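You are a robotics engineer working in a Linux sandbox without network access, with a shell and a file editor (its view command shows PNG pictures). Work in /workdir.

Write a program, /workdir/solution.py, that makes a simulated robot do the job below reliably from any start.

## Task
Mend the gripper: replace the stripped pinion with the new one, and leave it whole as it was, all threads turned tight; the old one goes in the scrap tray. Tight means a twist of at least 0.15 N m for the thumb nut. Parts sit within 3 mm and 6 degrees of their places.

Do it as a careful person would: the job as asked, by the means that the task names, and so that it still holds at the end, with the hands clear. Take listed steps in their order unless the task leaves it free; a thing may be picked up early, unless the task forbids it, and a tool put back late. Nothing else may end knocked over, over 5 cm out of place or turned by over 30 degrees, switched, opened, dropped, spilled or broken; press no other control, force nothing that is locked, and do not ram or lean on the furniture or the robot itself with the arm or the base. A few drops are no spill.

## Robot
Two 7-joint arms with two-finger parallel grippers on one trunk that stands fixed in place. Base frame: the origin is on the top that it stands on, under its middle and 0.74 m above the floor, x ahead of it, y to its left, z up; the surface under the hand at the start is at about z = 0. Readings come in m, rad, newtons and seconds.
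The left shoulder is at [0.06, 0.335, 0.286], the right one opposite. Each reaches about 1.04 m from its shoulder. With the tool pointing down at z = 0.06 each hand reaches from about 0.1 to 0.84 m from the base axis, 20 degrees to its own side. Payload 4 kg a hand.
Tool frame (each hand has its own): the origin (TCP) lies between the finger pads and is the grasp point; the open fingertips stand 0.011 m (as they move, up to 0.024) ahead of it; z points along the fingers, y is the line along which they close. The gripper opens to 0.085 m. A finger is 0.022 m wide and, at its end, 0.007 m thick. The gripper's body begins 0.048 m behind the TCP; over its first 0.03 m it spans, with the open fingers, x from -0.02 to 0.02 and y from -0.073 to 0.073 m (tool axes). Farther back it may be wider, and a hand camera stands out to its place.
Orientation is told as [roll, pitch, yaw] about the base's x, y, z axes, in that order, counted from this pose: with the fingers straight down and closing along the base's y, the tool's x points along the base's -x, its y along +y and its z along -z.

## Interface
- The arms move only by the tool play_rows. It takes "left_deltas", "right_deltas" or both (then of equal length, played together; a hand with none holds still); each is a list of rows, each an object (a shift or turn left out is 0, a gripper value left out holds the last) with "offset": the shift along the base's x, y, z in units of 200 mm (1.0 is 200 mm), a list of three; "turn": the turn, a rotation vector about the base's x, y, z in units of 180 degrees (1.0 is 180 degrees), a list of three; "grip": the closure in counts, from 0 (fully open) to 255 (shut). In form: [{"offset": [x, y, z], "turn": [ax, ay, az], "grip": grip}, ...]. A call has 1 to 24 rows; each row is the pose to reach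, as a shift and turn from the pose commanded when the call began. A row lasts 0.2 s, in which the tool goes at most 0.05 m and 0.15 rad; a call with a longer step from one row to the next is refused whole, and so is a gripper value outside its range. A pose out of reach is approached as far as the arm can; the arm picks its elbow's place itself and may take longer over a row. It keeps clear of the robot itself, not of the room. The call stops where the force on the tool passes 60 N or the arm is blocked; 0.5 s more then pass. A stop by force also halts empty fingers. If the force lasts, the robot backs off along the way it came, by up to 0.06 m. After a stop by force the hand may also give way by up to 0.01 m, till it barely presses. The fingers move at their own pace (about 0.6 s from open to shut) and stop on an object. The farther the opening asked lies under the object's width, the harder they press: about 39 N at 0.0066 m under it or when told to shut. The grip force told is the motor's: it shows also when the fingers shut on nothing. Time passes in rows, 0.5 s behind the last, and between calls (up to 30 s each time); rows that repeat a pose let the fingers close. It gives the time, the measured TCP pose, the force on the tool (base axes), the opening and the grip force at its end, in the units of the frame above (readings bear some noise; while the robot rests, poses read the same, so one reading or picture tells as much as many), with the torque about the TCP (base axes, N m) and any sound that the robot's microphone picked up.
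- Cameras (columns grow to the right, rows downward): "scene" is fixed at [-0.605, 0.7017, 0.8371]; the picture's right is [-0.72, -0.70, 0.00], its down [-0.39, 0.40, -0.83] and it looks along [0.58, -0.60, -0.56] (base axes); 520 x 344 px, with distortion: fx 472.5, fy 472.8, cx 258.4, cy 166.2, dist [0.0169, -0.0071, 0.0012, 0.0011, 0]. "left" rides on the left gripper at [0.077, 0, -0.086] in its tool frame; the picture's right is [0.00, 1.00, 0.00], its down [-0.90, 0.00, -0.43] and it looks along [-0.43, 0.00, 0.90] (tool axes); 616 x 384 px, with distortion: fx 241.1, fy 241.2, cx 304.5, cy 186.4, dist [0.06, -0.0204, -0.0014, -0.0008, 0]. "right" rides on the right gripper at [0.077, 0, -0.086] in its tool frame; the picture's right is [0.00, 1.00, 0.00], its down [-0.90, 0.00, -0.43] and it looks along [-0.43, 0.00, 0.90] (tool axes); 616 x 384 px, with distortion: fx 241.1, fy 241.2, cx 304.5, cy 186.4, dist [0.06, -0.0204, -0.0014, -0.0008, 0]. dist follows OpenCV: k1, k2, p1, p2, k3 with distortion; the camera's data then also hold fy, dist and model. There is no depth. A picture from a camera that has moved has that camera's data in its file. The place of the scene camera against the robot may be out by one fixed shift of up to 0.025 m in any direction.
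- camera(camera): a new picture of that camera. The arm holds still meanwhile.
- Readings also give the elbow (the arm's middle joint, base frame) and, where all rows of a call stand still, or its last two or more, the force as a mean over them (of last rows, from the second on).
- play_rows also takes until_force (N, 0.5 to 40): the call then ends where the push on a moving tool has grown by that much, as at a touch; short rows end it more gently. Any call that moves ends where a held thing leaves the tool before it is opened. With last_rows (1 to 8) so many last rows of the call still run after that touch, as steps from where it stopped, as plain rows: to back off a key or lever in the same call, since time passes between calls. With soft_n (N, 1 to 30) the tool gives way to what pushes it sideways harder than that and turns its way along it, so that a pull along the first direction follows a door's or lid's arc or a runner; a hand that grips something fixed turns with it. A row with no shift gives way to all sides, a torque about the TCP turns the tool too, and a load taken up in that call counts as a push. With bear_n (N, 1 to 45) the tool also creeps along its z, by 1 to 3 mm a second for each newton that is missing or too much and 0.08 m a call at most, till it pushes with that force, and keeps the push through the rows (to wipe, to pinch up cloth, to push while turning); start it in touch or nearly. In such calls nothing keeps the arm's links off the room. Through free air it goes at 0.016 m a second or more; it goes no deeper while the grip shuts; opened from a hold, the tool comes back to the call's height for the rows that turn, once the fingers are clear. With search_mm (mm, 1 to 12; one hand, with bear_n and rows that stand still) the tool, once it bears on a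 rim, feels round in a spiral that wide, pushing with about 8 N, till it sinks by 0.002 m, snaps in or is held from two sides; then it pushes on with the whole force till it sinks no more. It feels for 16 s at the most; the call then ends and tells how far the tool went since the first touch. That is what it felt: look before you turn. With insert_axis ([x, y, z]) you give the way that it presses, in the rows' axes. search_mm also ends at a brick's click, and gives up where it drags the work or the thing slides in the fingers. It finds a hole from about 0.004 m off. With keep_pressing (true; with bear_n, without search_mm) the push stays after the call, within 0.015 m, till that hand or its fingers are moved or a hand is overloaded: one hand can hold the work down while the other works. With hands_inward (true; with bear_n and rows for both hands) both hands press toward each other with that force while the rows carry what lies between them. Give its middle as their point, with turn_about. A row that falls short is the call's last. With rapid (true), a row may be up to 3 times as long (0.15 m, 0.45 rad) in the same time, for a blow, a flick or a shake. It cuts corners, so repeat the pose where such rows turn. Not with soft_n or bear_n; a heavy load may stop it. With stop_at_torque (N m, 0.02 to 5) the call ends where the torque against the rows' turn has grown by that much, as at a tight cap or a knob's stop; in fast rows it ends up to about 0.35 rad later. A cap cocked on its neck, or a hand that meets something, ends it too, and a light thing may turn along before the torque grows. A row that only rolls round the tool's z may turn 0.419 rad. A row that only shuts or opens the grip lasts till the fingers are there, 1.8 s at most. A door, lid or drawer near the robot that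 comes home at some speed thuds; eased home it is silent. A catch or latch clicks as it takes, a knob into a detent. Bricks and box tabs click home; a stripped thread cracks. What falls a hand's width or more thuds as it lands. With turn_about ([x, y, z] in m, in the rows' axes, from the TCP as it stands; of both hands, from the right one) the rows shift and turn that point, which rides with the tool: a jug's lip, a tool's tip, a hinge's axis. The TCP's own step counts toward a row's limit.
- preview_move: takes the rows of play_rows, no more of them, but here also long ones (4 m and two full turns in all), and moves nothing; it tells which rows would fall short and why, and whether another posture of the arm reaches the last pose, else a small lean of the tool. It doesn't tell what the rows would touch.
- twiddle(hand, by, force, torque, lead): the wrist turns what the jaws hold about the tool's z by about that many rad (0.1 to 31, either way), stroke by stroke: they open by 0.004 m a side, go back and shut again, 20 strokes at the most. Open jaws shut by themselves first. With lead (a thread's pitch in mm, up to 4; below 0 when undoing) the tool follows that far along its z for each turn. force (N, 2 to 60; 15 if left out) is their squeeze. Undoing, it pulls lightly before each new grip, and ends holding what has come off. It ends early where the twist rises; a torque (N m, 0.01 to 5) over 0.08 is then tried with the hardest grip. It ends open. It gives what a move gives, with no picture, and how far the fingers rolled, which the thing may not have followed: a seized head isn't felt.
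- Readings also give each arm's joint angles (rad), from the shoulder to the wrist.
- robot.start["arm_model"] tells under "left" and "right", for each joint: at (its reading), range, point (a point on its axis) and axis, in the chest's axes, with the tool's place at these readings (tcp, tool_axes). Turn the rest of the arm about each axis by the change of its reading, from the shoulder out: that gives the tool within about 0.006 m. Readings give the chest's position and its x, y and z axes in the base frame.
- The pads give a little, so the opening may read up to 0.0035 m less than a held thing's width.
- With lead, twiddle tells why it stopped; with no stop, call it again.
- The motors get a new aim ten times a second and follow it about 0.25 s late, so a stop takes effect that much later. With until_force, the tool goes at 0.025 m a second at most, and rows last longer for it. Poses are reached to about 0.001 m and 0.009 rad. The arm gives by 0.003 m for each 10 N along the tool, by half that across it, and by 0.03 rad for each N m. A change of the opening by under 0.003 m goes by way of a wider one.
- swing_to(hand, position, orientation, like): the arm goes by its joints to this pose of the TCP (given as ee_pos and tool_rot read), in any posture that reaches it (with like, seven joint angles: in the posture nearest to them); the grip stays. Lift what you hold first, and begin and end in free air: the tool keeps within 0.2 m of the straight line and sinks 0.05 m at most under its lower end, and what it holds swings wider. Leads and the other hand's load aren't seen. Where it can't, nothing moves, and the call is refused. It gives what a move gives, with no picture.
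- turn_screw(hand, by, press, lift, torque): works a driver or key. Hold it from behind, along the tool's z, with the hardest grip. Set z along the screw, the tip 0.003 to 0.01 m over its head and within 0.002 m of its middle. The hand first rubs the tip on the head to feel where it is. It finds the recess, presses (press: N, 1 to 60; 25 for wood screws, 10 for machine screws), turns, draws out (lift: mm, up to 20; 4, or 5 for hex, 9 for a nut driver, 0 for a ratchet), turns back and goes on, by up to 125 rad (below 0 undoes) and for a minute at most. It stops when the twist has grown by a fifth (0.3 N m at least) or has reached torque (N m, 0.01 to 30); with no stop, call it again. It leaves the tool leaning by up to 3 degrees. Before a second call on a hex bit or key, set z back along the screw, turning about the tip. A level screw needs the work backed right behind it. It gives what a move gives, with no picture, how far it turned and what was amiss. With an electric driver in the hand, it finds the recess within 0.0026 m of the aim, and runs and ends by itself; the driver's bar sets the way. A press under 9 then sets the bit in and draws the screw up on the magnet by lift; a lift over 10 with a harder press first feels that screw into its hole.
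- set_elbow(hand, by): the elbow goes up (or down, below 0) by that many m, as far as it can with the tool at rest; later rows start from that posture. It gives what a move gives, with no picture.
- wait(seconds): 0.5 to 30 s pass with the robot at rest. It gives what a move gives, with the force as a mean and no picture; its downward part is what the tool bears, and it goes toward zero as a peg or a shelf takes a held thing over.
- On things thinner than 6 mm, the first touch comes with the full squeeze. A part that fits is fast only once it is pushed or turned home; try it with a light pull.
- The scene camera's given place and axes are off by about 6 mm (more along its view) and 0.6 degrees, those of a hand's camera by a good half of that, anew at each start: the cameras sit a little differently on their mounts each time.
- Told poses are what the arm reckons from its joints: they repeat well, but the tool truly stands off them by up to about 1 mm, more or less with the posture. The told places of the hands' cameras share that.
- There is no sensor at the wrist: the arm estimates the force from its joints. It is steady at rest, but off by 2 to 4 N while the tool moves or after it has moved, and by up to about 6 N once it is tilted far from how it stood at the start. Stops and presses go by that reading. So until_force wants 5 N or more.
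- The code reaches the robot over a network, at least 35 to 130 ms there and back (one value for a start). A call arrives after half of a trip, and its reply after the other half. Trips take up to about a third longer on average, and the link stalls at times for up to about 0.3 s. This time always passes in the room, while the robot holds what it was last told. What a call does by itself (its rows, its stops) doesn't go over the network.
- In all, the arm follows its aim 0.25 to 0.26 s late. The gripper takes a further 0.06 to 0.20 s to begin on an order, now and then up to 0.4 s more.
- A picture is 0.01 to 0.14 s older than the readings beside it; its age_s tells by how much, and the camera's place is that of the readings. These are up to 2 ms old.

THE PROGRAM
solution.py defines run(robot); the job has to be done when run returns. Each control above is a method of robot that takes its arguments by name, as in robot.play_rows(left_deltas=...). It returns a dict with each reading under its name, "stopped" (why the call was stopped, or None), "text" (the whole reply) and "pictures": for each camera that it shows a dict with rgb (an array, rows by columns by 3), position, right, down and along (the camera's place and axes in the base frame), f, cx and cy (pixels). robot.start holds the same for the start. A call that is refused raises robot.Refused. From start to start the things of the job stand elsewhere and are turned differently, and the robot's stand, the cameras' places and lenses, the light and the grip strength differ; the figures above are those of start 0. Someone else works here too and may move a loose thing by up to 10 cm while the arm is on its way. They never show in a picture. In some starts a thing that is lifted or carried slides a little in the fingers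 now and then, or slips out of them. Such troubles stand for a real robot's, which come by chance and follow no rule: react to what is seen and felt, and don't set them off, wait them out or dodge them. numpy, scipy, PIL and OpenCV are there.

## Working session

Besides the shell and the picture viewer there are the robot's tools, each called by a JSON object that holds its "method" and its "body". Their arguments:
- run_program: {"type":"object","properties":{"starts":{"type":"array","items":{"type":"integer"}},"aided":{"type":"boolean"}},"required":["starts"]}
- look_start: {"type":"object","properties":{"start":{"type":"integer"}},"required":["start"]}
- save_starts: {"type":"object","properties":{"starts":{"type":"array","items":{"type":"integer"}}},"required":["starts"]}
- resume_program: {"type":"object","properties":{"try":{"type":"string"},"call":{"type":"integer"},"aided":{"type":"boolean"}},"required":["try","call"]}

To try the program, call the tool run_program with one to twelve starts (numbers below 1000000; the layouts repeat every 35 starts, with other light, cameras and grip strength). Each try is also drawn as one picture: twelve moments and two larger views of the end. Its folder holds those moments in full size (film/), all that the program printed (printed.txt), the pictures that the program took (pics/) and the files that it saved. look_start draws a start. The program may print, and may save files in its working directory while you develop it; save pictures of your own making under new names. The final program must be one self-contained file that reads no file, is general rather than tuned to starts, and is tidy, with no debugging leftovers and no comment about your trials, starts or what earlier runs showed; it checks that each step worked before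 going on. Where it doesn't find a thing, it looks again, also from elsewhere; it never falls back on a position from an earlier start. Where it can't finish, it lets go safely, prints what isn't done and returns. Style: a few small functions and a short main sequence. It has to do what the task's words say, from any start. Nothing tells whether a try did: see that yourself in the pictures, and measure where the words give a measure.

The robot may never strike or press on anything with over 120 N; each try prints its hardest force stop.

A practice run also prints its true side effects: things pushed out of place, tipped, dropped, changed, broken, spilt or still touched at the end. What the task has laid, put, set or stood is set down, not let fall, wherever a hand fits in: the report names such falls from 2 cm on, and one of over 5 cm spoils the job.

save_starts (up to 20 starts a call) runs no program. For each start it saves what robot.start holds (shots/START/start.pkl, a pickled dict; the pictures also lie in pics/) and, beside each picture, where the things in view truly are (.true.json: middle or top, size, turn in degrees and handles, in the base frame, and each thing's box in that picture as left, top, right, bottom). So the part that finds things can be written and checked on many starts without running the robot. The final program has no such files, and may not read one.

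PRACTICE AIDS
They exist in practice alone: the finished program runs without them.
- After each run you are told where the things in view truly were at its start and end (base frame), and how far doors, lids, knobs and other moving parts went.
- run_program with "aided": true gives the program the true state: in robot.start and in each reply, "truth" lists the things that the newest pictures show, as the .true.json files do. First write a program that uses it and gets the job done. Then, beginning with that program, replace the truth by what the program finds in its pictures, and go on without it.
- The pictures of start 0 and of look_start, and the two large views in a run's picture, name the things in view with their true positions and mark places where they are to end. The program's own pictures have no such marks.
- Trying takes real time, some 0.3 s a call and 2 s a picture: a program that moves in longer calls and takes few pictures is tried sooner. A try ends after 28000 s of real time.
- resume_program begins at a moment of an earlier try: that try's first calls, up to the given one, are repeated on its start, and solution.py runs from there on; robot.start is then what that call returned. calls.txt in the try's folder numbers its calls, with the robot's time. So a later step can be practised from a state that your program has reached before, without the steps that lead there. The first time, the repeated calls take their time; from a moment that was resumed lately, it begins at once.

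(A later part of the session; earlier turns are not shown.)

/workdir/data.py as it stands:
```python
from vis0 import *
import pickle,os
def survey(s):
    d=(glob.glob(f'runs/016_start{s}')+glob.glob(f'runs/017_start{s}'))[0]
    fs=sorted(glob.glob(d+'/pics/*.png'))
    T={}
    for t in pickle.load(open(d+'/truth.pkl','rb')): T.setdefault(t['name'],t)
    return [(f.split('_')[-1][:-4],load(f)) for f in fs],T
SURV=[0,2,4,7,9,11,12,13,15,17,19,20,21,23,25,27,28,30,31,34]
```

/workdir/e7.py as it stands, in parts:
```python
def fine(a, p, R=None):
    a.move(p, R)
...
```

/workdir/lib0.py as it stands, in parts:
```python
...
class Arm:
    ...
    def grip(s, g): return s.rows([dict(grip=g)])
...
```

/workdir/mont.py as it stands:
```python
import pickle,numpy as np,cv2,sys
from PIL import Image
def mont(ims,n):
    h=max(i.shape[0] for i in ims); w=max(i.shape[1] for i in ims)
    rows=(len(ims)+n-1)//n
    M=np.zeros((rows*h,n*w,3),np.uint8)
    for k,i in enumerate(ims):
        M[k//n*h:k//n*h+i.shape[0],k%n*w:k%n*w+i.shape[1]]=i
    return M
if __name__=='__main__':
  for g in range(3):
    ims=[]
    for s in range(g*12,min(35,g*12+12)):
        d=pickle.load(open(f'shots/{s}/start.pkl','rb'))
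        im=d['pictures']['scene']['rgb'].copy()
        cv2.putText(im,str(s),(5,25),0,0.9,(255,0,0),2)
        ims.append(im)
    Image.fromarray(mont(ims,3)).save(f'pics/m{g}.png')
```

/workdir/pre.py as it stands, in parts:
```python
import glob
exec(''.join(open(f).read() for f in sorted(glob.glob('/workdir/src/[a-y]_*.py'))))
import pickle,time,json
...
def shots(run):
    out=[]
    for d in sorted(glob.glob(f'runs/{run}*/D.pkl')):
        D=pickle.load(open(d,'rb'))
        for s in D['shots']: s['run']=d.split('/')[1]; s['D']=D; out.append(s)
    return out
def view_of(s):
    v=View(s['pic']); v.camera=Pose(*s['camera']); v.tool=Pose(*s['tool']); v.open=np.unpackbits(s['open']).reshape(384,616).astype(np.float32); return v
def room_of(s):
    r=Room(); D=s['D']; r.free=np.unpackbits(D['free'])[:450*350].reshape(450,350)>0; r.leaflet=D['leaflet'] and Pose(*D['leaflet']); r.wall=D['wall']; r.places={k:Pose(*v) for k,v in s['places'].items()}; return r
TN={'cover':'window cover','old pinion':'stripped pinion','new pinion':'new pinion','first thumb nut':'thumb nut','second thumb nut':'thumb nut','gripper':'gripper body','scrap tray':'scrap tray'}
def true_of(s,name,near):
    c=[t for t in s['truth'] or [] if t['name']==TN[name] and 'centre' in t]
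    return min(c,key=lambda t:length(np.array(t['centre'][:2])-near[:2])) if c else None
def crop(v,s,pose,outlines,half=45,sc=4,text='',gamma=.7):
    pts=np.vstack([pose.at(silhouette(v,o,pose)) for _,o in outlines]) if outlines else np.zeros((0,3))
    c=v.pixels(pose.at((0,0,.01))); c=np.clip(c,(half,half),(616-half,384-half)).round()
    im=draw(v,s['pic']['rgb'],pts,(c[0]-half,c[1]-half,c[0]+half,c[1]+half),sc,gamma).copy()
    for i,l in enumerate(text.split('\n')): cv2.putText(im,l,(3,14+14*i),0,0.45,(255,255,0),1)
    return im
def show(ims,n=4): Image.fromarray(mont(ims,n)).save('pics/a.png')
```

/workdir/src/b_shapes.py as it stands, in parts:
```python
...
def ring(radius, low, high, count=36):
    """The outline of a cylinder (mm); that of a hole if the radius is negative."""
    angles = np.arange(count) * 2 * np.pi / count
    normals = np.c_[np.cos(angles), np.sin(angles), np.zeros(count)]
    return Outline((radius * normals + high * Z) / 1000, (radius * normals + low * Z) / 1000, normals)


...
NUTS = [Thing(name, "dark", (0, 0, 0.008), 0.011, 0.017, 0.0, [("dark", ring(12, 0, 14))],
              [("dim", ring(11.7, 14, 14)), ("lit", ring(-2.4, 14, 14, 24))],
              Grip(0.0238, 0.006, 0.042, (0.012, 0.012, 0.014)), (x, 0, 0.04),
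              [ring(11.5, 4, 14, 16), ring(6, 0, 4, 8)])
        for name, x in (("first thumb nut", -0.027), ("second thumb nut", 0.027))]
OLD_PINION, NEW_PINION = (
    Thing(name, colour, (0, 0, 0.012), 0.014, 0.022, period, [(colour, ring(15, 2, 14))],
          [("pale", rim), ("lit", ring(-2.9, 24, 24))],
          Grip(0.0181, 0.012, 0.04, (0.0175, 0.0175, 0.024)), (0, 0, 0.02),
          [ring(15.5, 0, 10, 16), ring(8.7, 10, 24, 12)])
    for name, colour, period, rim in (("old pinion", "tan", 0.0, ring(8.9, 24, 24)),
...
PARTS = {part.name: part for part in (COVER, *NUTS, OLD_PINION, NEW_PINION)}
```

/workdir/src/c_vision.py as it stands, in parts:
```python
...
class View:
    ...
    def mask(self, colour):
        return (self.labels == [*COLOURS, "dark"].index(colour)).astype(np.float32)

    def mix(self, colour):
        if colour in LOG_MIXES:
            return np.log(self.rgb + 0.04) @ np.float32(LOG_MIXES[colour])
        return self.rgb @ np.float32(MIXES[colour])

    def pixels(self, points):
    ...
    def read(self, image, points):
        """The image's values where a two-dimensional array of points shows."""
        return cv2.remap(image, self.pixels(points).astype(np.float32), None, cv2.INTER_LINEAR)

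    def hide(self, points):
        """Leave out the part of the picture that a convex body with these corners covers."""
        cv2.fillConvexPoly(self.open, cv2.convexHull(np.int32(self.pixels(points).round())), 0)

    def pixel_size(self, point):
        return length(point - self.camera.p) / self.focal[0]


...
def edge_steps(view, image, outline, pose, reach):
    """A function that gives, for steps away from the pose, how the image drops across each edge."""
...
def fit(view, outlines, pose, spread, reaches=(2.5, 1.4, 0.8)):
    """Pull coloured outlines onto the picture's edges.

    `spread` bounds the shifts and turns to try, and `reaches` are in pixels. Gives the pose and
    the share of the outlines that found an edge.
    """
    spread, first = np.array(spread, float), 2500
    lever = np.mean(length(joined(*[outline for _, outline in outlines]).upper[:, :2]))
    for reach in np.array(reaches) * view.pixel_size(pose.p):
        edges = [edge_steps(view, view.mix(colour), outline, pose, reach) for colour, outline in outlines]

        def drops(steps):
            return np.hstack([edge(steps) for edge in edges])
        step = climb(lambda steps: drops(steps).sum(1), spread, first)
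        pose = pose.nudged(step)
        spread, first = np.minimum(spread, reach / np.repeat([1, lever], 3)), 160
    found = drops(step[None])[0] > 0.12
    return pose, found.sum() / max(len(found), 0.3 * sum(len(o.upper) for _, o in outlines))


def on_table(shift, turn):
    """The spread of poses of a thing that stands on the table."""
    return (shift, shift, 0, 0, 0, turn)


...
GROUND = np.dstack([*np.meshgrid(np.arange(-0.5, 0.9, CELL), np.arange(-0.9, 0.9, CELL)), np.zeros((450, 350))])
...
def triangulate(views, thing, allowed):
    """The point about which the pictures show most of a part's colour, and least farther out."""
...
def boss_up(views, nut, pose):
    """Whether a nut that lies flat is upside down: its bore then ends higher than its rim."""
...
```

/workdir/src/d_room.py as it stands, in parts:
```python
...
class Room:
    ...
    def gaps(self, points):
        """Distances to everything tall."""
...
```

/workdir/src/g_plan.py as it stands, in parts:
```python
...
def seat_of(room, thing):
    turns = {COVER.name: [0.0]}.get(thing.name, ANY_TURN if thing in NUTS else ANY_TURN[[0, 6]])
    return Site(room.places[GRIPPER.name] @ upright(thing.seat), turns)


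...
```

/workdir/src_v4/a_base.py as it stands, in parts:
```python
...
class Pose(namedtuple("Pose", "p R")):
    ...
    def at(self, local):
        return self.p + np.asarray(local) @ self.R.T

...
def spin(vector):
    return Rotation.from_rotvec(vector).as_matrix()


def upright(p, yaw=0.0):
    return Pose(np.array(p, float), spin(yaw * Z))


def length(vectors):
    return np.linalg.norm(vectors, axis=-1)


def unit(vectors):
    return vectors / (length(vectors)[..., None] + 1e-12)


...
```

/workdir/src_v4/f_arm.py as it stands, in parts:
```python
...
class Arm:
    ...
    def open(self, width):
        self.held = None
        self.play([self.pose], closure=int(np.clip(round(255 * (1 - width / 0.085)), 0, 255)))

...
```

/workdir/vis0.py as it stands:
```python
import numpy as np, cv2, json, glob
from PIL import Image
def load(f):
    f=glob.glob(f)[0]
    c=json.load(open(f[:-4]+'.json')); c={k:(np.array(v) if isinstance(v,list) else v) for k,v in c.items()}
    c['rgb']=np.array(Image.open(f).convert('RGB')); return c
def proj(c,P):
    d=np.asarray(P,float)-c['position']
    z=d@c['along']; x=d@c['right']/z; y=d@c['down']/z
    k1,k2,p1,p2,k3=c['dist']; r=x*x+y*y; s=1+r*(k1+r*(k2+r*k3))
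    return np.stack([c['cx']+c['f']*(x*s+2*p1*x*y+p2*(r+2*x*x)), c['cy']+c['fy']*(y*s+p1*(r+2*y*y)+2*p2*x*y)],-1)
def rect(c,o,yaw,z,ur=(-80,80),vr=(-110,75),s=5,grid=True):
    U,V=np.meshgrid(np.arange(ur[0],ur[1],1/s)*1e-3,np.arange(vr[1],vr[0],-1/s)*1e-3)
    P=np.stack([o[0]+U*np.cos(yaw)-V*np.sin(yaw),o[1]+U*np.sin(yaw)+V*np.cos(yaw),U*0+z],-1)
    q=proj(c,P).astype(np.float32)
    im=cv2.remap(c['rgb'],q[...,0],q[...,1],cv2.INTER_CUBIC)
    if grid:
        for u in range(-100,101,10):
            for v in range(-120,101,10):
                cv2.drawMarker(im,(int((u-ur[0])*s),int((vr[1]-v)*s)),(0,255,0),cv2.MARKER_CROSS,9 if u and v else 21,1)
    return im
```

View /workdir/pics/a.png

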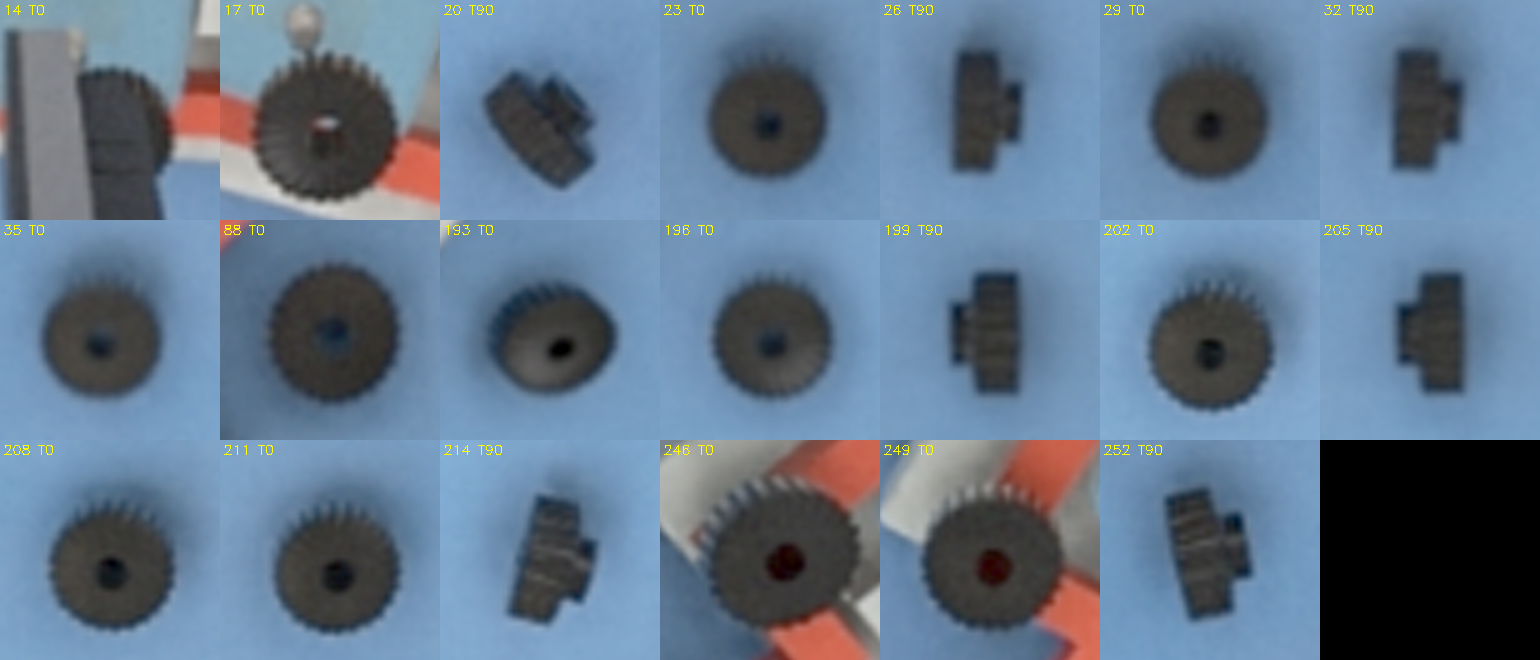

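```bash
cd /workdir && for f in runs/0[0-3]*/log.txt; do if grep -q 'SETBACK.*slipped' $f && ! grep -q -E 'DROP|TOSS' $f; then echo "$f $(grep -E '^====' $f | grep -B1 'SETBACK.*slipped' | sed -E 's/t=.*//; s/====//' | tr '\n' ' ')"; fi; done; ls runs | sed -E 's/_.*//' | uniq -c | tr '\n' ' '; diff src_v4/h_bench.py src/h_bench.py
```

```text
runs/024_start23/log.txt  put the old pinion in the scrap tray   SETBACK the old pinion slipped out of the fingers  
runs/025_start6/log.txt  screw the second thumb nut tight   SETBACK the second thumb nut slipped out of the fingers  
runs/029_start23/log.txt  put the cover back   SETBACK the cover slipped out of the fingers  
runs/031_start29/log.txt  put the cover back   SETBACK the cover slipped out of the fingers  
runs/034_start22/log.txt  take off the cover   SETBACK the cover slipped out of the fingers  
runs/034_start27/log.txt  fit the new pinion   SETBACK the new pinion slipped out of the fingers  
      1 002       1 004       1 005       1 006       1 007       1 008       1 009       1 010       1 011       1 012       1 013       4 014      12 015      12 016       8 017       6 018       4 019       1 020      12 021       1 022       8 023       8 024      12 025       1 026       1 027       1 028       8 029       6 030      12 031       1 032       1 033      12 034       4 035 56,59c56,60
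<         """Pictures from over a place, a near one and a wide one."""
<         for height in 0.2, 0.33:
<             options = {hand: viewpoint(self.room, hand, place + height * Z) for hand in SIDES}
<             arm = self.use(min(options, key=lambda hand: options[hand][0] + (hand in self.parked)))
---
>         """Pictures from round a place: near ones, then wide ones."""
>         for height in 0.15, 0.3:
>             _, hand, tools = min(viewpoints(self.room, place + height * Z),
>                                  key=lambda way: way[0] + (way[1] in self.parked))
>             arm, views = self.use(hand), []
61,62c62,65
<                 arm.travel(options[arm.hand][1])
<             yield [arm.look()]
---
>                 for tool in tools:
>                     (arm.roll_to if views else arm.travel)(tool)
>                     views.append(arm.look())
>             yield views or [arm.look()]
195,234c198,249
<         """Find a part that has fallen, and see to it that it stands on the table."""
<         cells = self.room.possible(thing) & (length(GROUND - was.p) < 0.35)
<         on_the_table = sightings(next(self.look_over(was.p)), thing, cells, PLAIN[thing.colour])
<         if on_the_table or not self.grope(thing, self.landing(thing, was)):
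<             self.search(thing, was)
<             self.withdraw(self.approach(thing, [site_of(thing, self.places[thing.name])])[0])
<             del self.room.astray[thing.name]
< 
<     def landing(self, thing, was):
<         """Where a part shows on the gripper or in the tray. Else its seat: a pale part does not show there."""
<         vacant = np.all([length(GROUND - seat_of(self.room, nut).pose.p * (1, 1, 0)) > 0.019
<                          for nut in NUTS if nut.name in self.fitted], axis=0)
<         for name, height in (GRIPPER.name, thing.seat[2] + 0.003), (TRAY.name, TRAY_FLOOR):
<             support = self.places[name]
<             if length(support.p - was.p) < 0.25 and thing.colour != "pale":
<                 cells = vacant & (block_gap(support.inverse().at(GROUND), *BLOCKS[name][0]) < 0)
<                 pose = lying_on(*next(self.look_over(support.p)), thing, height, cells)
<                 if pose:
<                     yaw = least_turned(thing, pose, was).yaw if thing is COVER else support.yaw
<                     return upright([*pose.p[:2], min(height, 0.03)], yaw)
<         return seat_of(self.room, thing).pose
< 
<     def grope(self, thing, pose):
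<         """Move a part from what it lies on to the table, feeling for its height. Tells whether it was there."""
<         for turn in [0] if thing is COVER else [0, np.pi / 2]:
<             site = Site(pose, turn + ANY_TURN[[0, 6]])
<             plan = plans(self.room, thing, site, [site], tilts=[0.0])[0]
<             arm, tool = self.use(plan.hand), plan.source @ plan.hold.tool
<             arm.open(thing.grip.opening)
<             arm.travel(backed(tool, 0.06))
<             if arm.feel(tool) > 0.002:
<                 arm.move(backed(arm.pose, 0.002))
<             if arm.shuts_on(thing):
<                 arm.held = plan.hold
<                 del self.room.astray[thing.name]
<                 self.lift(arm)
<                 self.put_aside(arm)
<                 return True
<             self.let_go(arm, thing.grip.opening)
<         return False
---
>         """Find a part that has fallen, and see to it that it stands upright on the table."""
>         for _ in range(8):
>             pose = self.locate(thing, was.p)
>             if pose is None:
>                 self.search(thing, was)
>                 pose = self.places.pop(thing.name)
>             elif length((pose.p - was.p)[:2]) < 0.05:
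>                 if pose.R[2, 2] > 0.97 and pose.p[2] < 0.007:
>                     self.places[thing.name] = least_turned(thing, pose.grounded(), was)
>                     del self.room.astray[thing.name]
>                     return
>                 pose = self.rescue(thing, least_turned(thing, pose, was))
>             self.room.astray[thing.name] = was = least_turned(thing, pose.grounded(), was)
>         raise Setback(f"the {thing.name} does not come to stand upright")
> 
>     def locate(self, thing, place):
>         """The pose of a part that lies near a place, any way up; None if it does not show."""
>         self.places.pop(thing.name, None)
>         allowed = (length(GROUND - place) < 0.25) & (np.minimum.reduce(self.room.gaps(GROUND + 0.015 * Z)) > 0.008)
>         for views in self.look_over(place):
>             for twin in {nut.name for nut in NUTS} - {thing.name}:
>                 pose = seat_of(self.room, PARTS[twin]).pose if twin in self.fitted else self.places.get(twin)
>                 for view in views if pose and thing in NUTS else ():
>                     view.hide(pose.at(np.vstack(ring(15, 0, 20)[:2])))
>             match, pose = lying(views, thing, allowed)
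>             note(None, f"lying {match:.2f} {pose.at((0, 0, thing.grip.size[2] / 2)).round(4)} T{np.degrees(np.arccos(pose.R[2, 2])):.0f}")
>             if match > 0.7:
>                 if thing in NUTS and abs(pose.R[2, 2]) > 0.85:
>                     pose = upright(pose.at(0.009 * Z) - 0.009 * Z)
>                     if pose.p[2] < 0.007 and boss_up(views, thing, pose.grounded()):
>                         pose = pose.grounded().shifted(-0.004 * Z) @ OVERTURNED
>                 return pose
>         return None
> 
>     def rescue(self, thing, pose):
>         """Take a part as it lies and set it down on the table, as upright as may be. Gives its new place."""
>         hand, tool, hold = rescue_plan(self.room, thing, pose)
>         note(None, f"rescue {hand} tilt {hold.tilt} snag {snag(self.room, thing, tool):.4f}")
>         arm = self.use(hand)
>         arm.open(thing.grip.width + 0.01)
>         arm.travel(backed(tool, 0.03).shifted(0.05 * Z))
>         arm.move(backed(tool, 0.03))
>         if arm.feel(tool) > 0.001:
>             arm.move(backed(arm.pose, 0.001))
>         if not arm.shuts_on(thing):
>             self.room.refused.append((hand, tool))
>             self.let_go(arm, thing.grip.width + 0.01)
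>             return pose
>         arm.held = hold
>         arm.move(arm.pose.shifted((CARRY + 0.015 - pose.p[2] / 2) * Z), pace=0.008)
>         self.put_aside(arm)
>         return self.places[thing.name]
```

```bash
cd /workdir && cat > t.py <<'E'
from pre import *
S=shots('035')
ims=[]
for i,s in enumerate(S):
    L=s.get('locate')
    if L and 'pinion' in L['name']:
        run=[x for x in S if x['run']==s['run']]
        vs=run[L['first']:[id(x) for x in run].index(id(s))+1][:3]
        for x in vs[:2]:
            v=view_of(x); t=true_of(x,L['name'],L['pose'][0] if L['pose'] else L['place'])
            if not t: continue
            P=upright(np.array(t['centre'])-.01*Z)
            a=crop(v,x,P,[],half=60,sc=3,text=f"{i} T{t['tilt']}",gamma=1)
            ims.append(a)
            y=dict(x); y['pic']=dict(x['pic'],rgb=np.dstack([v.mask(PARTS[L['name']].colour)*v.open*255]*3).astype(np.uint8))
            ims.append(crop(v,y,P,[],half=60,sc=3,gamma=1))
print(len(ims)); show(ims[:16],4)
E
python3 t.py
```

```text
24
```

View /workdir/pics/a.png

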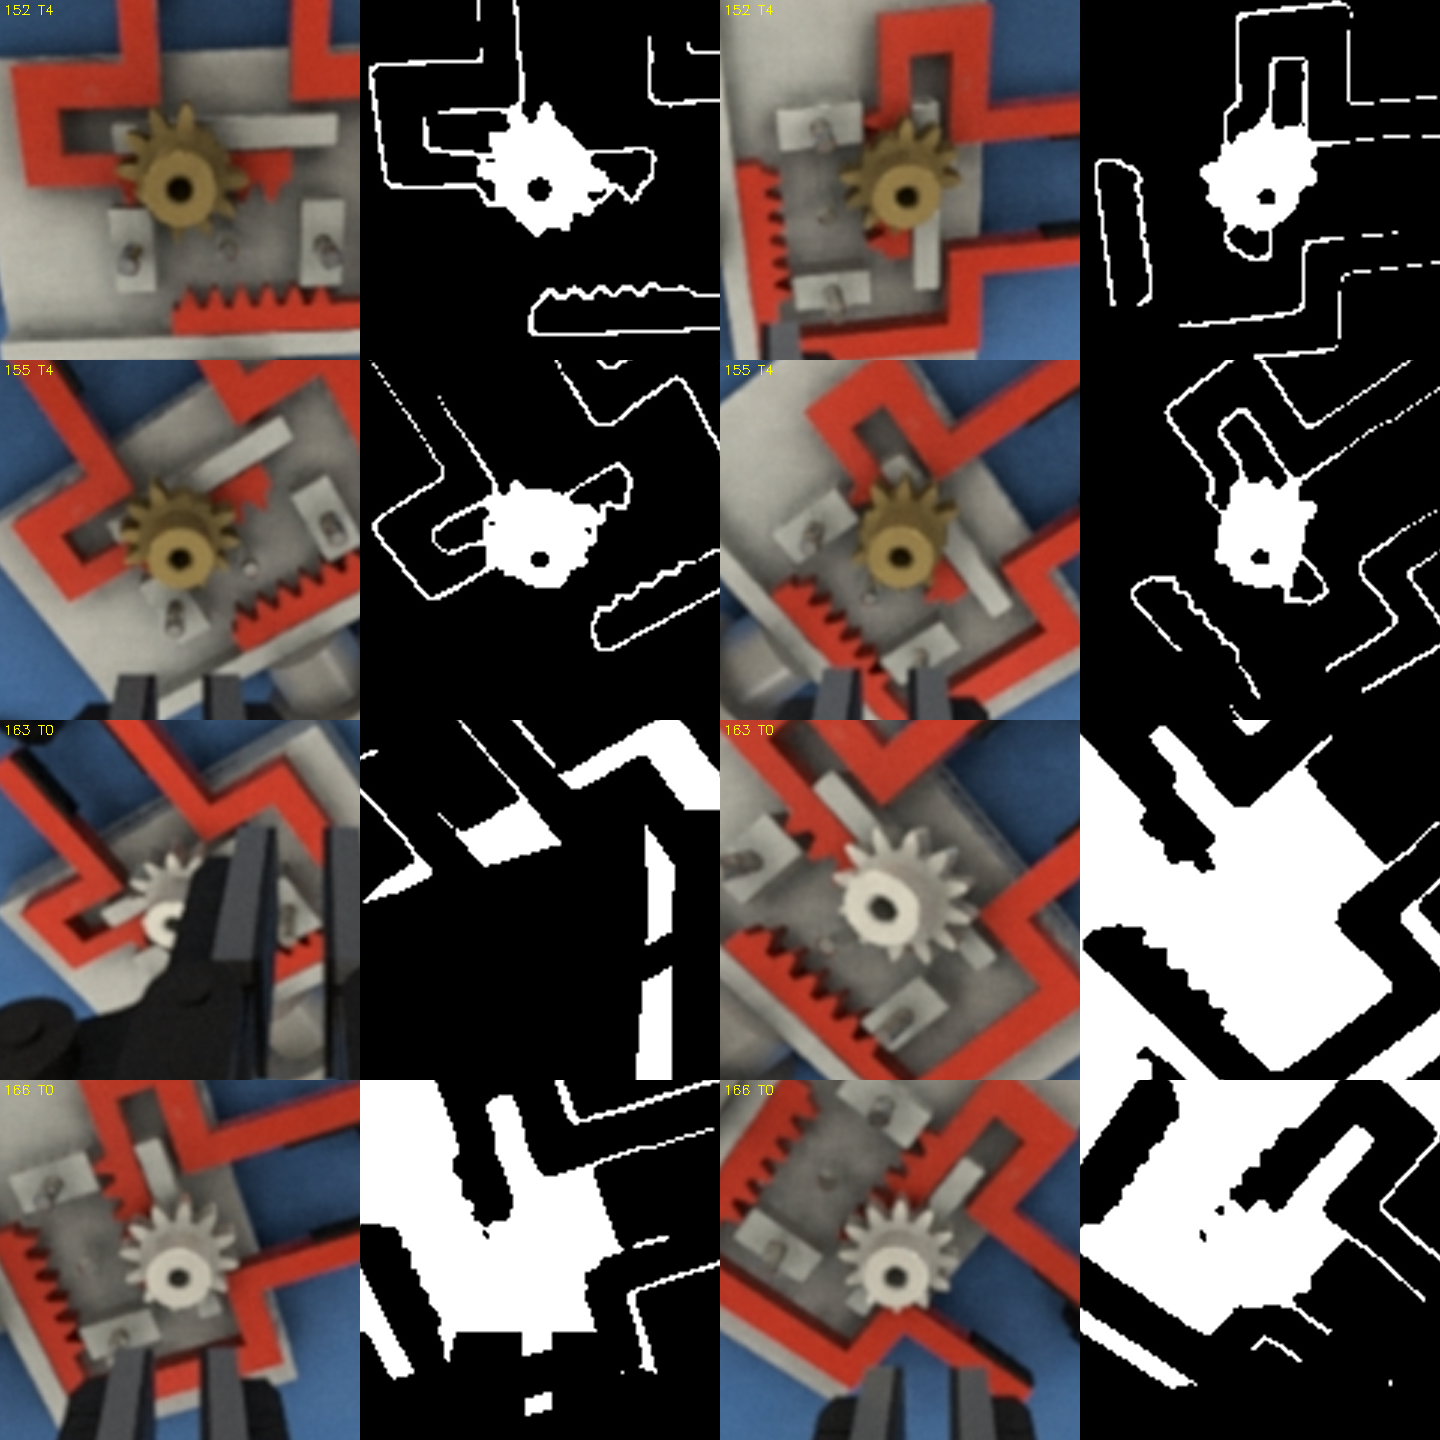

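```bash
cd /workdir && python3 - <<'E'
import re,glob
for f in glob.glob('src/[a-y]_*.py')+['pre.py']:
    s=open(f).read()
    s2=re.sub(r'(?<![\w.])fit\((view|blend|m), ?', lambda m: f'fit([{m.group(1)}], ', s)
    if f.endswith('c_vision.py'):
        s2=s2.replace('def fit([view], outlines','def fit(views, outlines')
        s2=s2.replace('''"""Pull coloured outlines onto the picture's edges.''','''"""Pull coloured outlines onto the edges in the pictures.''')
        s2=s2.replace('''np.array(reaches) * view.pixel_size(pose.p):
        edges = [edge_steps(view, view.mix(colour), outline, pose, reach) for colour, outline in outlines]''','''np.array(reaches) * views[0].pixel_size(pose.p):
        edges = [edge_steps(view, view.mix(colour), outline, pose, reach)
                 for view in views for colour, outline in outlines]''')
    if s2!=s: open(f,'w').write(s2)
E
grep -n 'fit(' src/[a-y]_*.py | cut -c1-150
cat > t.py <<'E'
from pre import *
S=shots('035')
HUB=[("lit", ring(8.9,24,24)),("lit", ring(-2.9,24,24))]
for i,s in enumerate(S):
    L=s.get('locate')
    if L and L['name']!='cover':
        run=[x for x in S if x['run']==s['run']]
        xs=run[L['first']:[id(x) for x in run].index(id(s))+1][:3]
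        th=PARTS[L['name']]; room=room_of(s); views=[view_of(x) for x in xs]
        for v in views:
            if th in NUTS: v.hide(seat_of(room,NUTS[1]).pose.at(np.vstack(ring(15,0,20)[:2])))
        ts=[t for x in xs for t in x['truth'] if t['name']==TN[th.name] and 'centre' in t and length(np.array(t['centre'])-seat_of(room,NUTS[1]).pose.p)>.012]
        if not ts: continue
        t=ts[0]; c=np.array(t['centre'])
        allowed=(length(GROUND-L['place'])<.25)&(np.minimum.reduce(room.gaps(GROUND+.015*Z))>.008)
        t0=time.time(); p=triangulate(views,th,allowed)
        out=f"{i} {th.name[:5]} T{t['tilt']} z{c[2]} tri {((p-c)*1000).round()}"
        if length(p-c)>.03: p=c+.005
        for o in ([th.fine] if th in NUTS else [HUB,OLD_PINION.fine]):
            P,sh=fit(views,o,upright(p-th.heart),(.012,.012,.016,0,0,0))
            out+=f" | {((P.at((0,0,th.grip.size[2]/2))-c)*1000).round(1)} {sh:.2f}"
        if th in NUTS and sh>.6: out+=f" boss {boss_up(views,th,P)}"
        print(out,f'{time.time()-t0:.1f}s')
E
python3 t.py
```

```text
src/c_vision.py:103:def fit(views, outlines, pose, spread, reaches=(2.5, 1.4, 0.8)):
src/c_vision.py:168:            pose, share = max((fit([view], thing.rough, start, spread, (reach,)) for start in starts),
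src/c_vision.py:186:    pose, share = fit([view], thing.fine, pose, on_table(0.005, turn))
src/c_vision.py:255:        rim, _ = fit([view], nut.fine[:1], pose, on_table(0.004, 0))
src/c_vision.py:256:        bore, _ = fit([view], nut.fine[1:], rim, on_table(0.003, 0))
src/f_arm.py:240:        seen, _ = fit([blend], outline, upright((0, 0, 0)), (0.009, 0.009, 0.012, 0, 0, 0), (3, 1.5))
src/f_arm.py:241:        seen, share = fit([blend], outline, seen, (0.001, 0.001, 0.001, 0, 0, 0.015), (1.4, 0.8))
src/i_job.py:101:    seen, _ = fit([view], thing.fine[-1:] if thing.period else thing.fine, pose, on_table(0.005, 0))
src/i_job.py:103:        seen, _ = fit([view], thing.fine, seen, on_table(0, thing.period / 2))
14 first T0 z0.047 tri [ 0.  0. 11.] | [0.1 0.8 1.4] 0.86 boss False 0.5s
17 first T0 z0.047 tri [0. 0. 7.] | [0.1 1.5 1.4] 0.79 boss True 0.6s
20 first T90 z0.012 tri [2. 1. 6.] | [ 1.8  6.6 -1.6] 0.46 0.5s
23 first T0 z0.007 tri [0. 0. 3.] | [-0.5  0.6  0.3] 1.00 boss True 0.6s
26 first T90 z0.012 tri [1. 2. 2.] | [-5.3  2.1 -4.1] 0.46 0.5s
29 first T0 z0.007 tri [-2.  2.  3.] | [-0.3  0.2 -0.6] 0.99 boss True 0.7s
32 first T90 z0.012 tri [-2.  2. -6.] | [-5.5  2.8 -3.2] 0.45 0.5s
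35 first T0 z0.007 tri [0. 2. 7.] | [-0.9  0.1 -1. ] 0.98 boss True 0.6s
88 first T0 z0.007 tri [0. 2. 3.] | [-0.6 -0.  -0.9] 1.00 boss False 0.6s
152 old p T4 z0.043 tri [-2.  1. -9.] | [ 0.5 -0.  -0.2] 0.76 | [ 0.5 -0.  -0.2] 0.92 0.7s
155 old p T4 z0.043 tri [-2. -3. -5.] | [ 0.6  0.1 -0.7] 0.83 | [ 0.6  0.  -0.7] 0.98 0.7s
163 new p T0 z0.043 tri [ -5. -14. -37.] | [-0.1 -0.1  0.2] 0.92 | [-0.1 -0.1  0.2] 0.99 0.6s
166 new p T0 z0.043 tri [ 75.  26. -13.] | [ 0.3  0.3 -0.1] 0.74 | [ 0.3  0.3 -0.1] 0.97 0.7s
172 new p T0 z0.043 tri [71. 22. -5.] | [ 0.   0.5 -0.8] 0.78 | [ 0.   0.5 -0.9] 0.92 0.6s
178 new p T0 z0.043 tri [71. 22. -5.] | [ 0.3  0.5 -0.1] 0.78 | [ 0.3  0.5 -0.2] 0.93 0.7s
193 first T0 z0.007 tri [-3.  1.  3.] | [-3.2  5.5  6.5] 0.67 boss True 0.5s
196 first T0 z0.007 tri [1. 1. 3.] | [-0.1 -0.5 -0.9] 0.98 boss True 0.6s
199 first T90 z0.012 tri [2. 1. 2.] | [  2.6  -2.4 -13.6] 0.43 0.5s
202 first T0 z0.007 tri [-2.  1.  3.] | [-0.7  1.   1.4] 1.00 boss False 0.6s
205 first T90 z0.012 tri [ 0. -1. -2.] | [ 2.1 -2.8 -8.1] 0.45 0.5s
208 first T0 z0.007 tri [-1.  1.  3.] | [-0.4  0.5  1.8] 1.00 boss False 0.6s
211 first T0 z0.007 tri [0. 2. 7.] | [-1.2  0.9  0.9] 1.00 boss False 0.6s
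214 first T90 z0.012 tri [ 0.  3. -2.] | [ 3.2  0.9 -1.7] 0.44 0.5s
246 first T0 z0.037 tri [-2. -1. -3.] | [ 0.3 -0.9 -1.8] 0.95 boss True 0.6s
249 first T0 z0.037 tri [-2. -1.  1.] | [-0.5 -0.5 -2.1] 0.70 boss True 0.6s
252 first T90 z0.012 tri [-3.  1. -2.] | [-3.1  3.9 -2.9] 0.46 0.5s
```

```bash
cd /workdir && cat > t.py <<'E'
from pre import *
ims=[];n=0
for run in ['02','03']:
  for s in shots(run):
    for t in s['truth'] or []:
        if t['name']=='thumb nut' and 'centre' in t and t['tilt']>150:
            v=view_of(s); c=np.array(t['centre'])
            if length(v.camera.p-c)<.3 and v.read(v.open,c[None,None])[0,0]>.9:
                print(s['run'],s['n'],t['tilt'],c,length(v.camera.p-c).round(3))
                ims.append(crop(v,s,upright(c-.01*Z),[],half=24,sc=5,text=f"{s['run'][:3]} {s['n']} T{t['tilt']}",gamma=.5))
print(len(ims)); show(ims[:24],6)
E
python3 t.py | tail -40
```

```text
030_start24 676 180 [ 0.22 -0.08  0.01] 0.176
030_start24 688 180 [ 0.22 -0.08  0.01] 0.223
030_start24 799 180 [ 0.22 -0.08  0.01] 0.223
030_start24 814 180 [ 0.22 -0.08  0.01] 0.284
030_start24 828 180 [ 0.22 -0.08  0.01] 0.283
030_start24 912 180 [ 0.22 -0.08  0.01] 0.282
030_start24 1001 180 [ 0.22 -0.08  0.01] 0.282
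030_start24 1090 180 [ 0.22 -0.08  0.01] 0.282
030_start24 1179 180 [ 0.22 -0.08  0.01] 0.282
030_start24 1268 180 [ 0.22 -0.08  0.01] 0.281
030_start24 1356 180 [ 0.22 -0.08  0.01] 0.282
030_start24 1447 180 [ 0.22 -0.08  0.01] 0.282
030_start24 1465 180 [ 0.22 -0.08  0.01] 0.283
030_start24 1548 180 [ 0.22 -0.08  0.01] 0.282
030_start24 1637 180 [ 0.22 -0.08  0.01] 0.282
030_start24 1726 180 [ 0.22 -0.08  0.01] 0.282
030_start24 1814 180 [ 0.22 -0.08  0.01] 0.282
030_start24 1903 180 [ 0.22 -0.08  0.01] 0.282
030_start24 1991 180 [ 0.22 -0.08  0.01] 0.282
030_start24 2083 180 [ 0.22 -0.08  0.01] 0.282
030_start24 2101 180 [ 0.22 -0.08  0.01] 0.283
030_start24 2185 180 [ 0.22 -0.08  0.01] 0.282
030_start24 2274 180 [ 0.22 -0.08  0.01] 0.282
030_start24 2363 180 [ 0.22 -0.08  0.01] 0.282
030_start24 2452 180 [ 0.22 -0.08  0.01] 0.282
030_start24 2541 180 [ 0.22 -0.08  0.01] 0.282
030_start24 2630 180 [ 0.22 -0.08  0.01] 0.282
030_start24 2722 180 [ 0.22 -0.08  0.01] 0.282
030_start24 2744 180 [ 0.22 -0.08  0.01] 0.224
030_start24 2747 180 [ 0.22 -0.08  0.01] 0.229
030_start24 2751 180 [ 0.22 -0.08  0.01] 0.23
030_start24 2762 180 [ 0.22 -0.08  0.01] 0.296
030_start24 2782 180 [ 0.22 -0.08  0.01] 0.296
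030_start24 2872 180 [ 0.22 -0.08  0.01] 0.296
030_start24 2892 180 [ 0.22 -0.08  0.01] 0.295
030_start24 2981 180 [ 0.22 -0.08  0.01] 0.295
030_start24 3001 180 [ 0.22 -0.08  0.01] 0.295
030_start24 3090 180 [ 0.22 -0.08  0.01] 0.295
030_start24 3110 180 [ 0.22 -0.08  0.01] 0.295
118
```

View /workdir/pics/a.png

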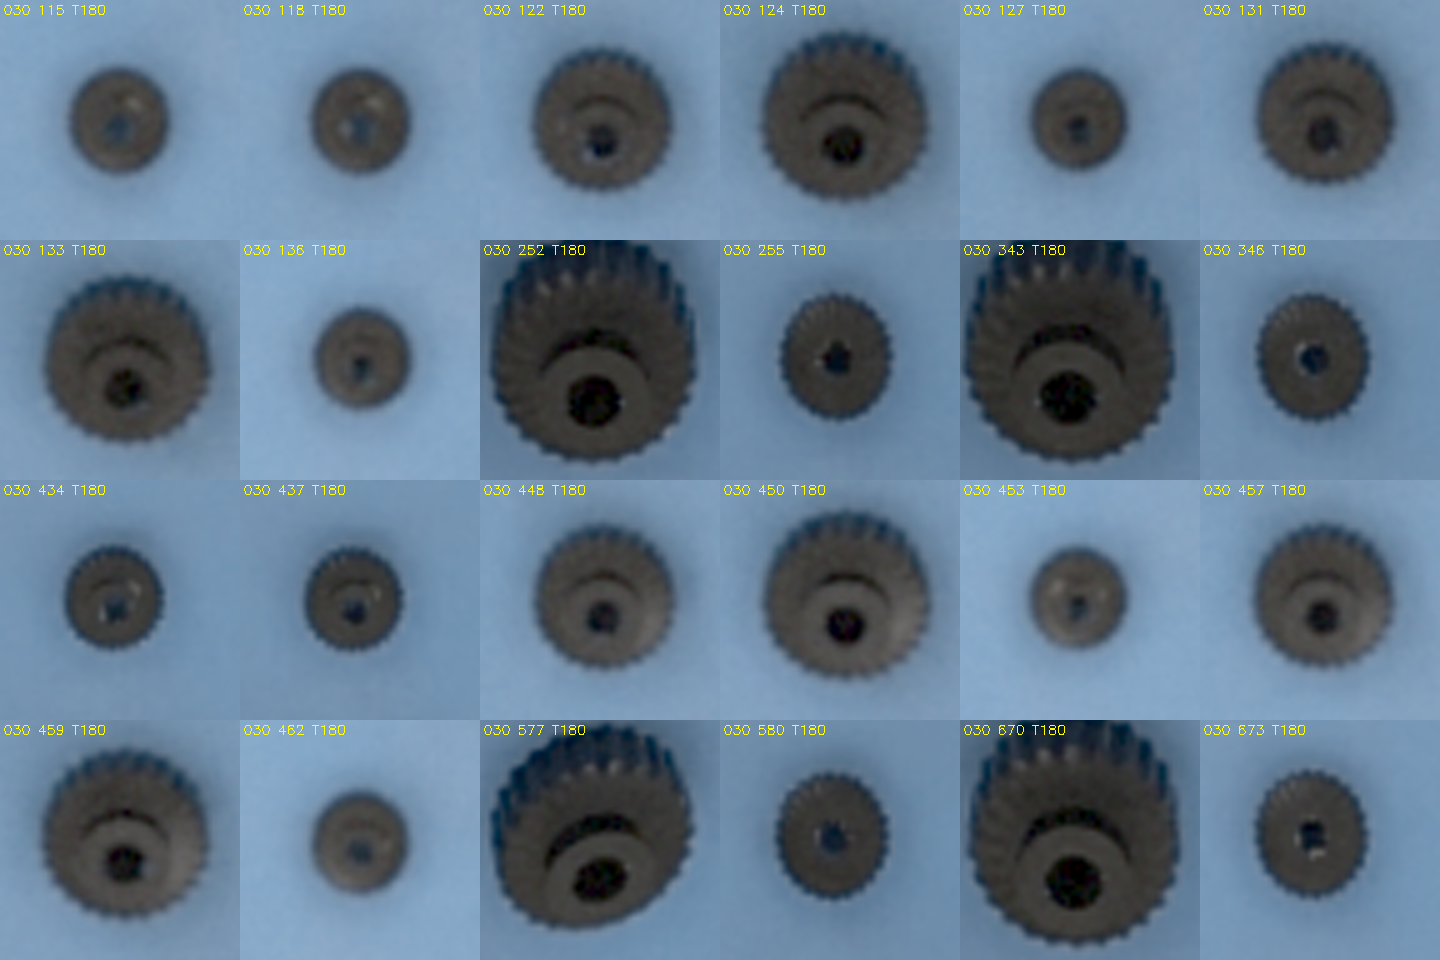

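```bash
cd /workdir && cat > t.py <<'E'
from pre import *
def crescent(view,pose):
    ray=view.camera.p-pose.p
    ways=spin(np.linspace(-0.8,0.8,9)[:,None]*Z)@unit(ray*(1,1,0))
    red=view.mix('lit')
    def at(r,z): return view.read(red,(pose.p+r*ways+z*Z)[None])[0].mean()
    prof=[at(r,.014) for r in np.arange(.001,.0101,.0005)]
    wall=min(at(r,.016) for r in (.0055,.006,.0065,.007))
    return at(.0085,.014)-wall, at(.0085,.014)-at(.006,.016), np.degrees(np.arctan2(length(ray[:2]),ray[2]))
R=[]
for run in ['029','030','031','034','035']:
  last=None
  for s in shots(run):
    for t in s['truth'] or []:
        if t['name']=='thumb nut' and 'centre' in t and t['centre'][2]<.009 and (t['tilt']>170 or t['tilt']<3) and s['n']<1000:
            c=np.array(t['centre']); d=length(np.array(s['camera'][0])-c)
            if d<.26:
                v=view_of(s); P=upright(c*(1,1,0))
                if v.read(v.open,P.at(NUTS[0].solid[0].upper)[None]).min()<.9 or length(v.pixels(c)-(305,186))>130: continue
                P,sh=fit([v],NUTS[0].fine[:1],P,on_table(.004,0))
                R.append((t['tilt'],d,*crescent(v,P),sh))
R=np.array(R); np.set_printoptions(precision=3)
for lo,hi in (0.1,.175),(.175,.21),(.21,.26):
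  for a0,a1 in (0,14),(14,22),(22,60):
    for up in 0,1:
        r=R[((R[:,0]>90)==up)&(R[:,1]>lo)&(R[:,1]<=hi)&(R[:,4]>a0)&(R[:,4]<=a1)]
        if len(r): print(lo,hi,a0,a1,up,len(r),np.percentile(r[:,2],[0,10,50,90,100]),np.percentile(r[:,3],[0,10,50,90,100]))
E
python3 t.py
```

```text
0.1 0.175 0 14 0 3 [0.001 0.01  0.047 0.052 0.053] [-0.007  0.001  0.035  0.043  0.045]
0.1 0.175 14 22 0 2 [-0.004 -0.004 -0.001  0.002  0.003] [-0.017 -0.017 -0.013 -0.01  -0.009]
0.1 0.175 22 60 0 65 [-0.085 -0.032 -0.007  0.034  0.149] [-0.161 -0.067 -0.02   0.024  0.129]
0.1 0.175 22 60 1 12 [-0.384  0.161  0.236  0.432  0.509] [-0.399  0.07   0.094  0.238  0.295]
0.175 0.21 0 14 0 4 [0.006 0.007 0.023 0.037 0.037] [-0.006 -0.005  0.008  0.024  0.027]
0.175 0.21 0 14 1 2 [-0.039 -0.029  0.013  0.055  0.065] [-0.111 -0.094 -0.026  0.043  0.06 ]
0.175 0.21 14 22 0 61 [-0.03  -0.016  0.014  0.054  0.078] [-0.077 -0.031  0.     0.048  0.063]
0.175 0.21 14 22 1 6 [0.182 0.194 0.222 0.248 0.264] [0.106 0.11  0.137 0.159 0.166]
0.175 0.21 22 60 0 32 [-0.194 -0.053 -0.007  0.027  0.055] [-0.339 -0.082 -0.014  0.016  0.053]
0.175 0.21 22 60 1 8 [-0.242 -0.239 -0.221 -0.197 -0.182] [-0.253 -0.251 -0.241 -0.221 -0.215]
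0.21 0.26 0 14 0 9 [-0.019 -0.019  0.012  0.042  0.044] [-0.038 -0.032  0.009  0.035  0.038]
0.21 0.26 14 22 0 29 [-0.026 -0.014  0.013  0.039  0.054] [-0.047 -0.023  0.008  0.037  0.054]
0.21 0.26 22 60 0 127 [-0.228 -0.135 -0.013  0.066  0.116] [-0.405 -0.183 -0.023  0.055  0.108]
0.21 0.26 22 60 1 2 [0.187 0.19  0.203 0.216 0.219] [0.115 0.119 0.132 0.145 0.149]
```

```bash
cd /workdir && python3 - <<'E'
s=open('t.py').read()
s=s.replace("R.append((t['tilt'],d,*crescent(v,P),sh))","R.append((t['tilt'],d,*crescent(v,P),sh))\n                if (t['tilt']>90 and R[-1][2]<.17) or (t['tilt']<90 and R[-1][2]>.08): ims.append(crop(v,s,P,NUTS[0].fine[:1],half=24,sc=5,text=f\"{s['run'][:3]} {s['n']} T{t['tilt']}\\n{R[-1][2]:.2f} {sh:.2f} a{R[-1][4]:.0f}\",gamma=.5))").replace("R=[]","R=[];ims=[]")
open('t.py','w').write(s+"\nshow(ims[:30],6)\n")
E
python3 t.py >/dev/null
```

```text
(no output)
```

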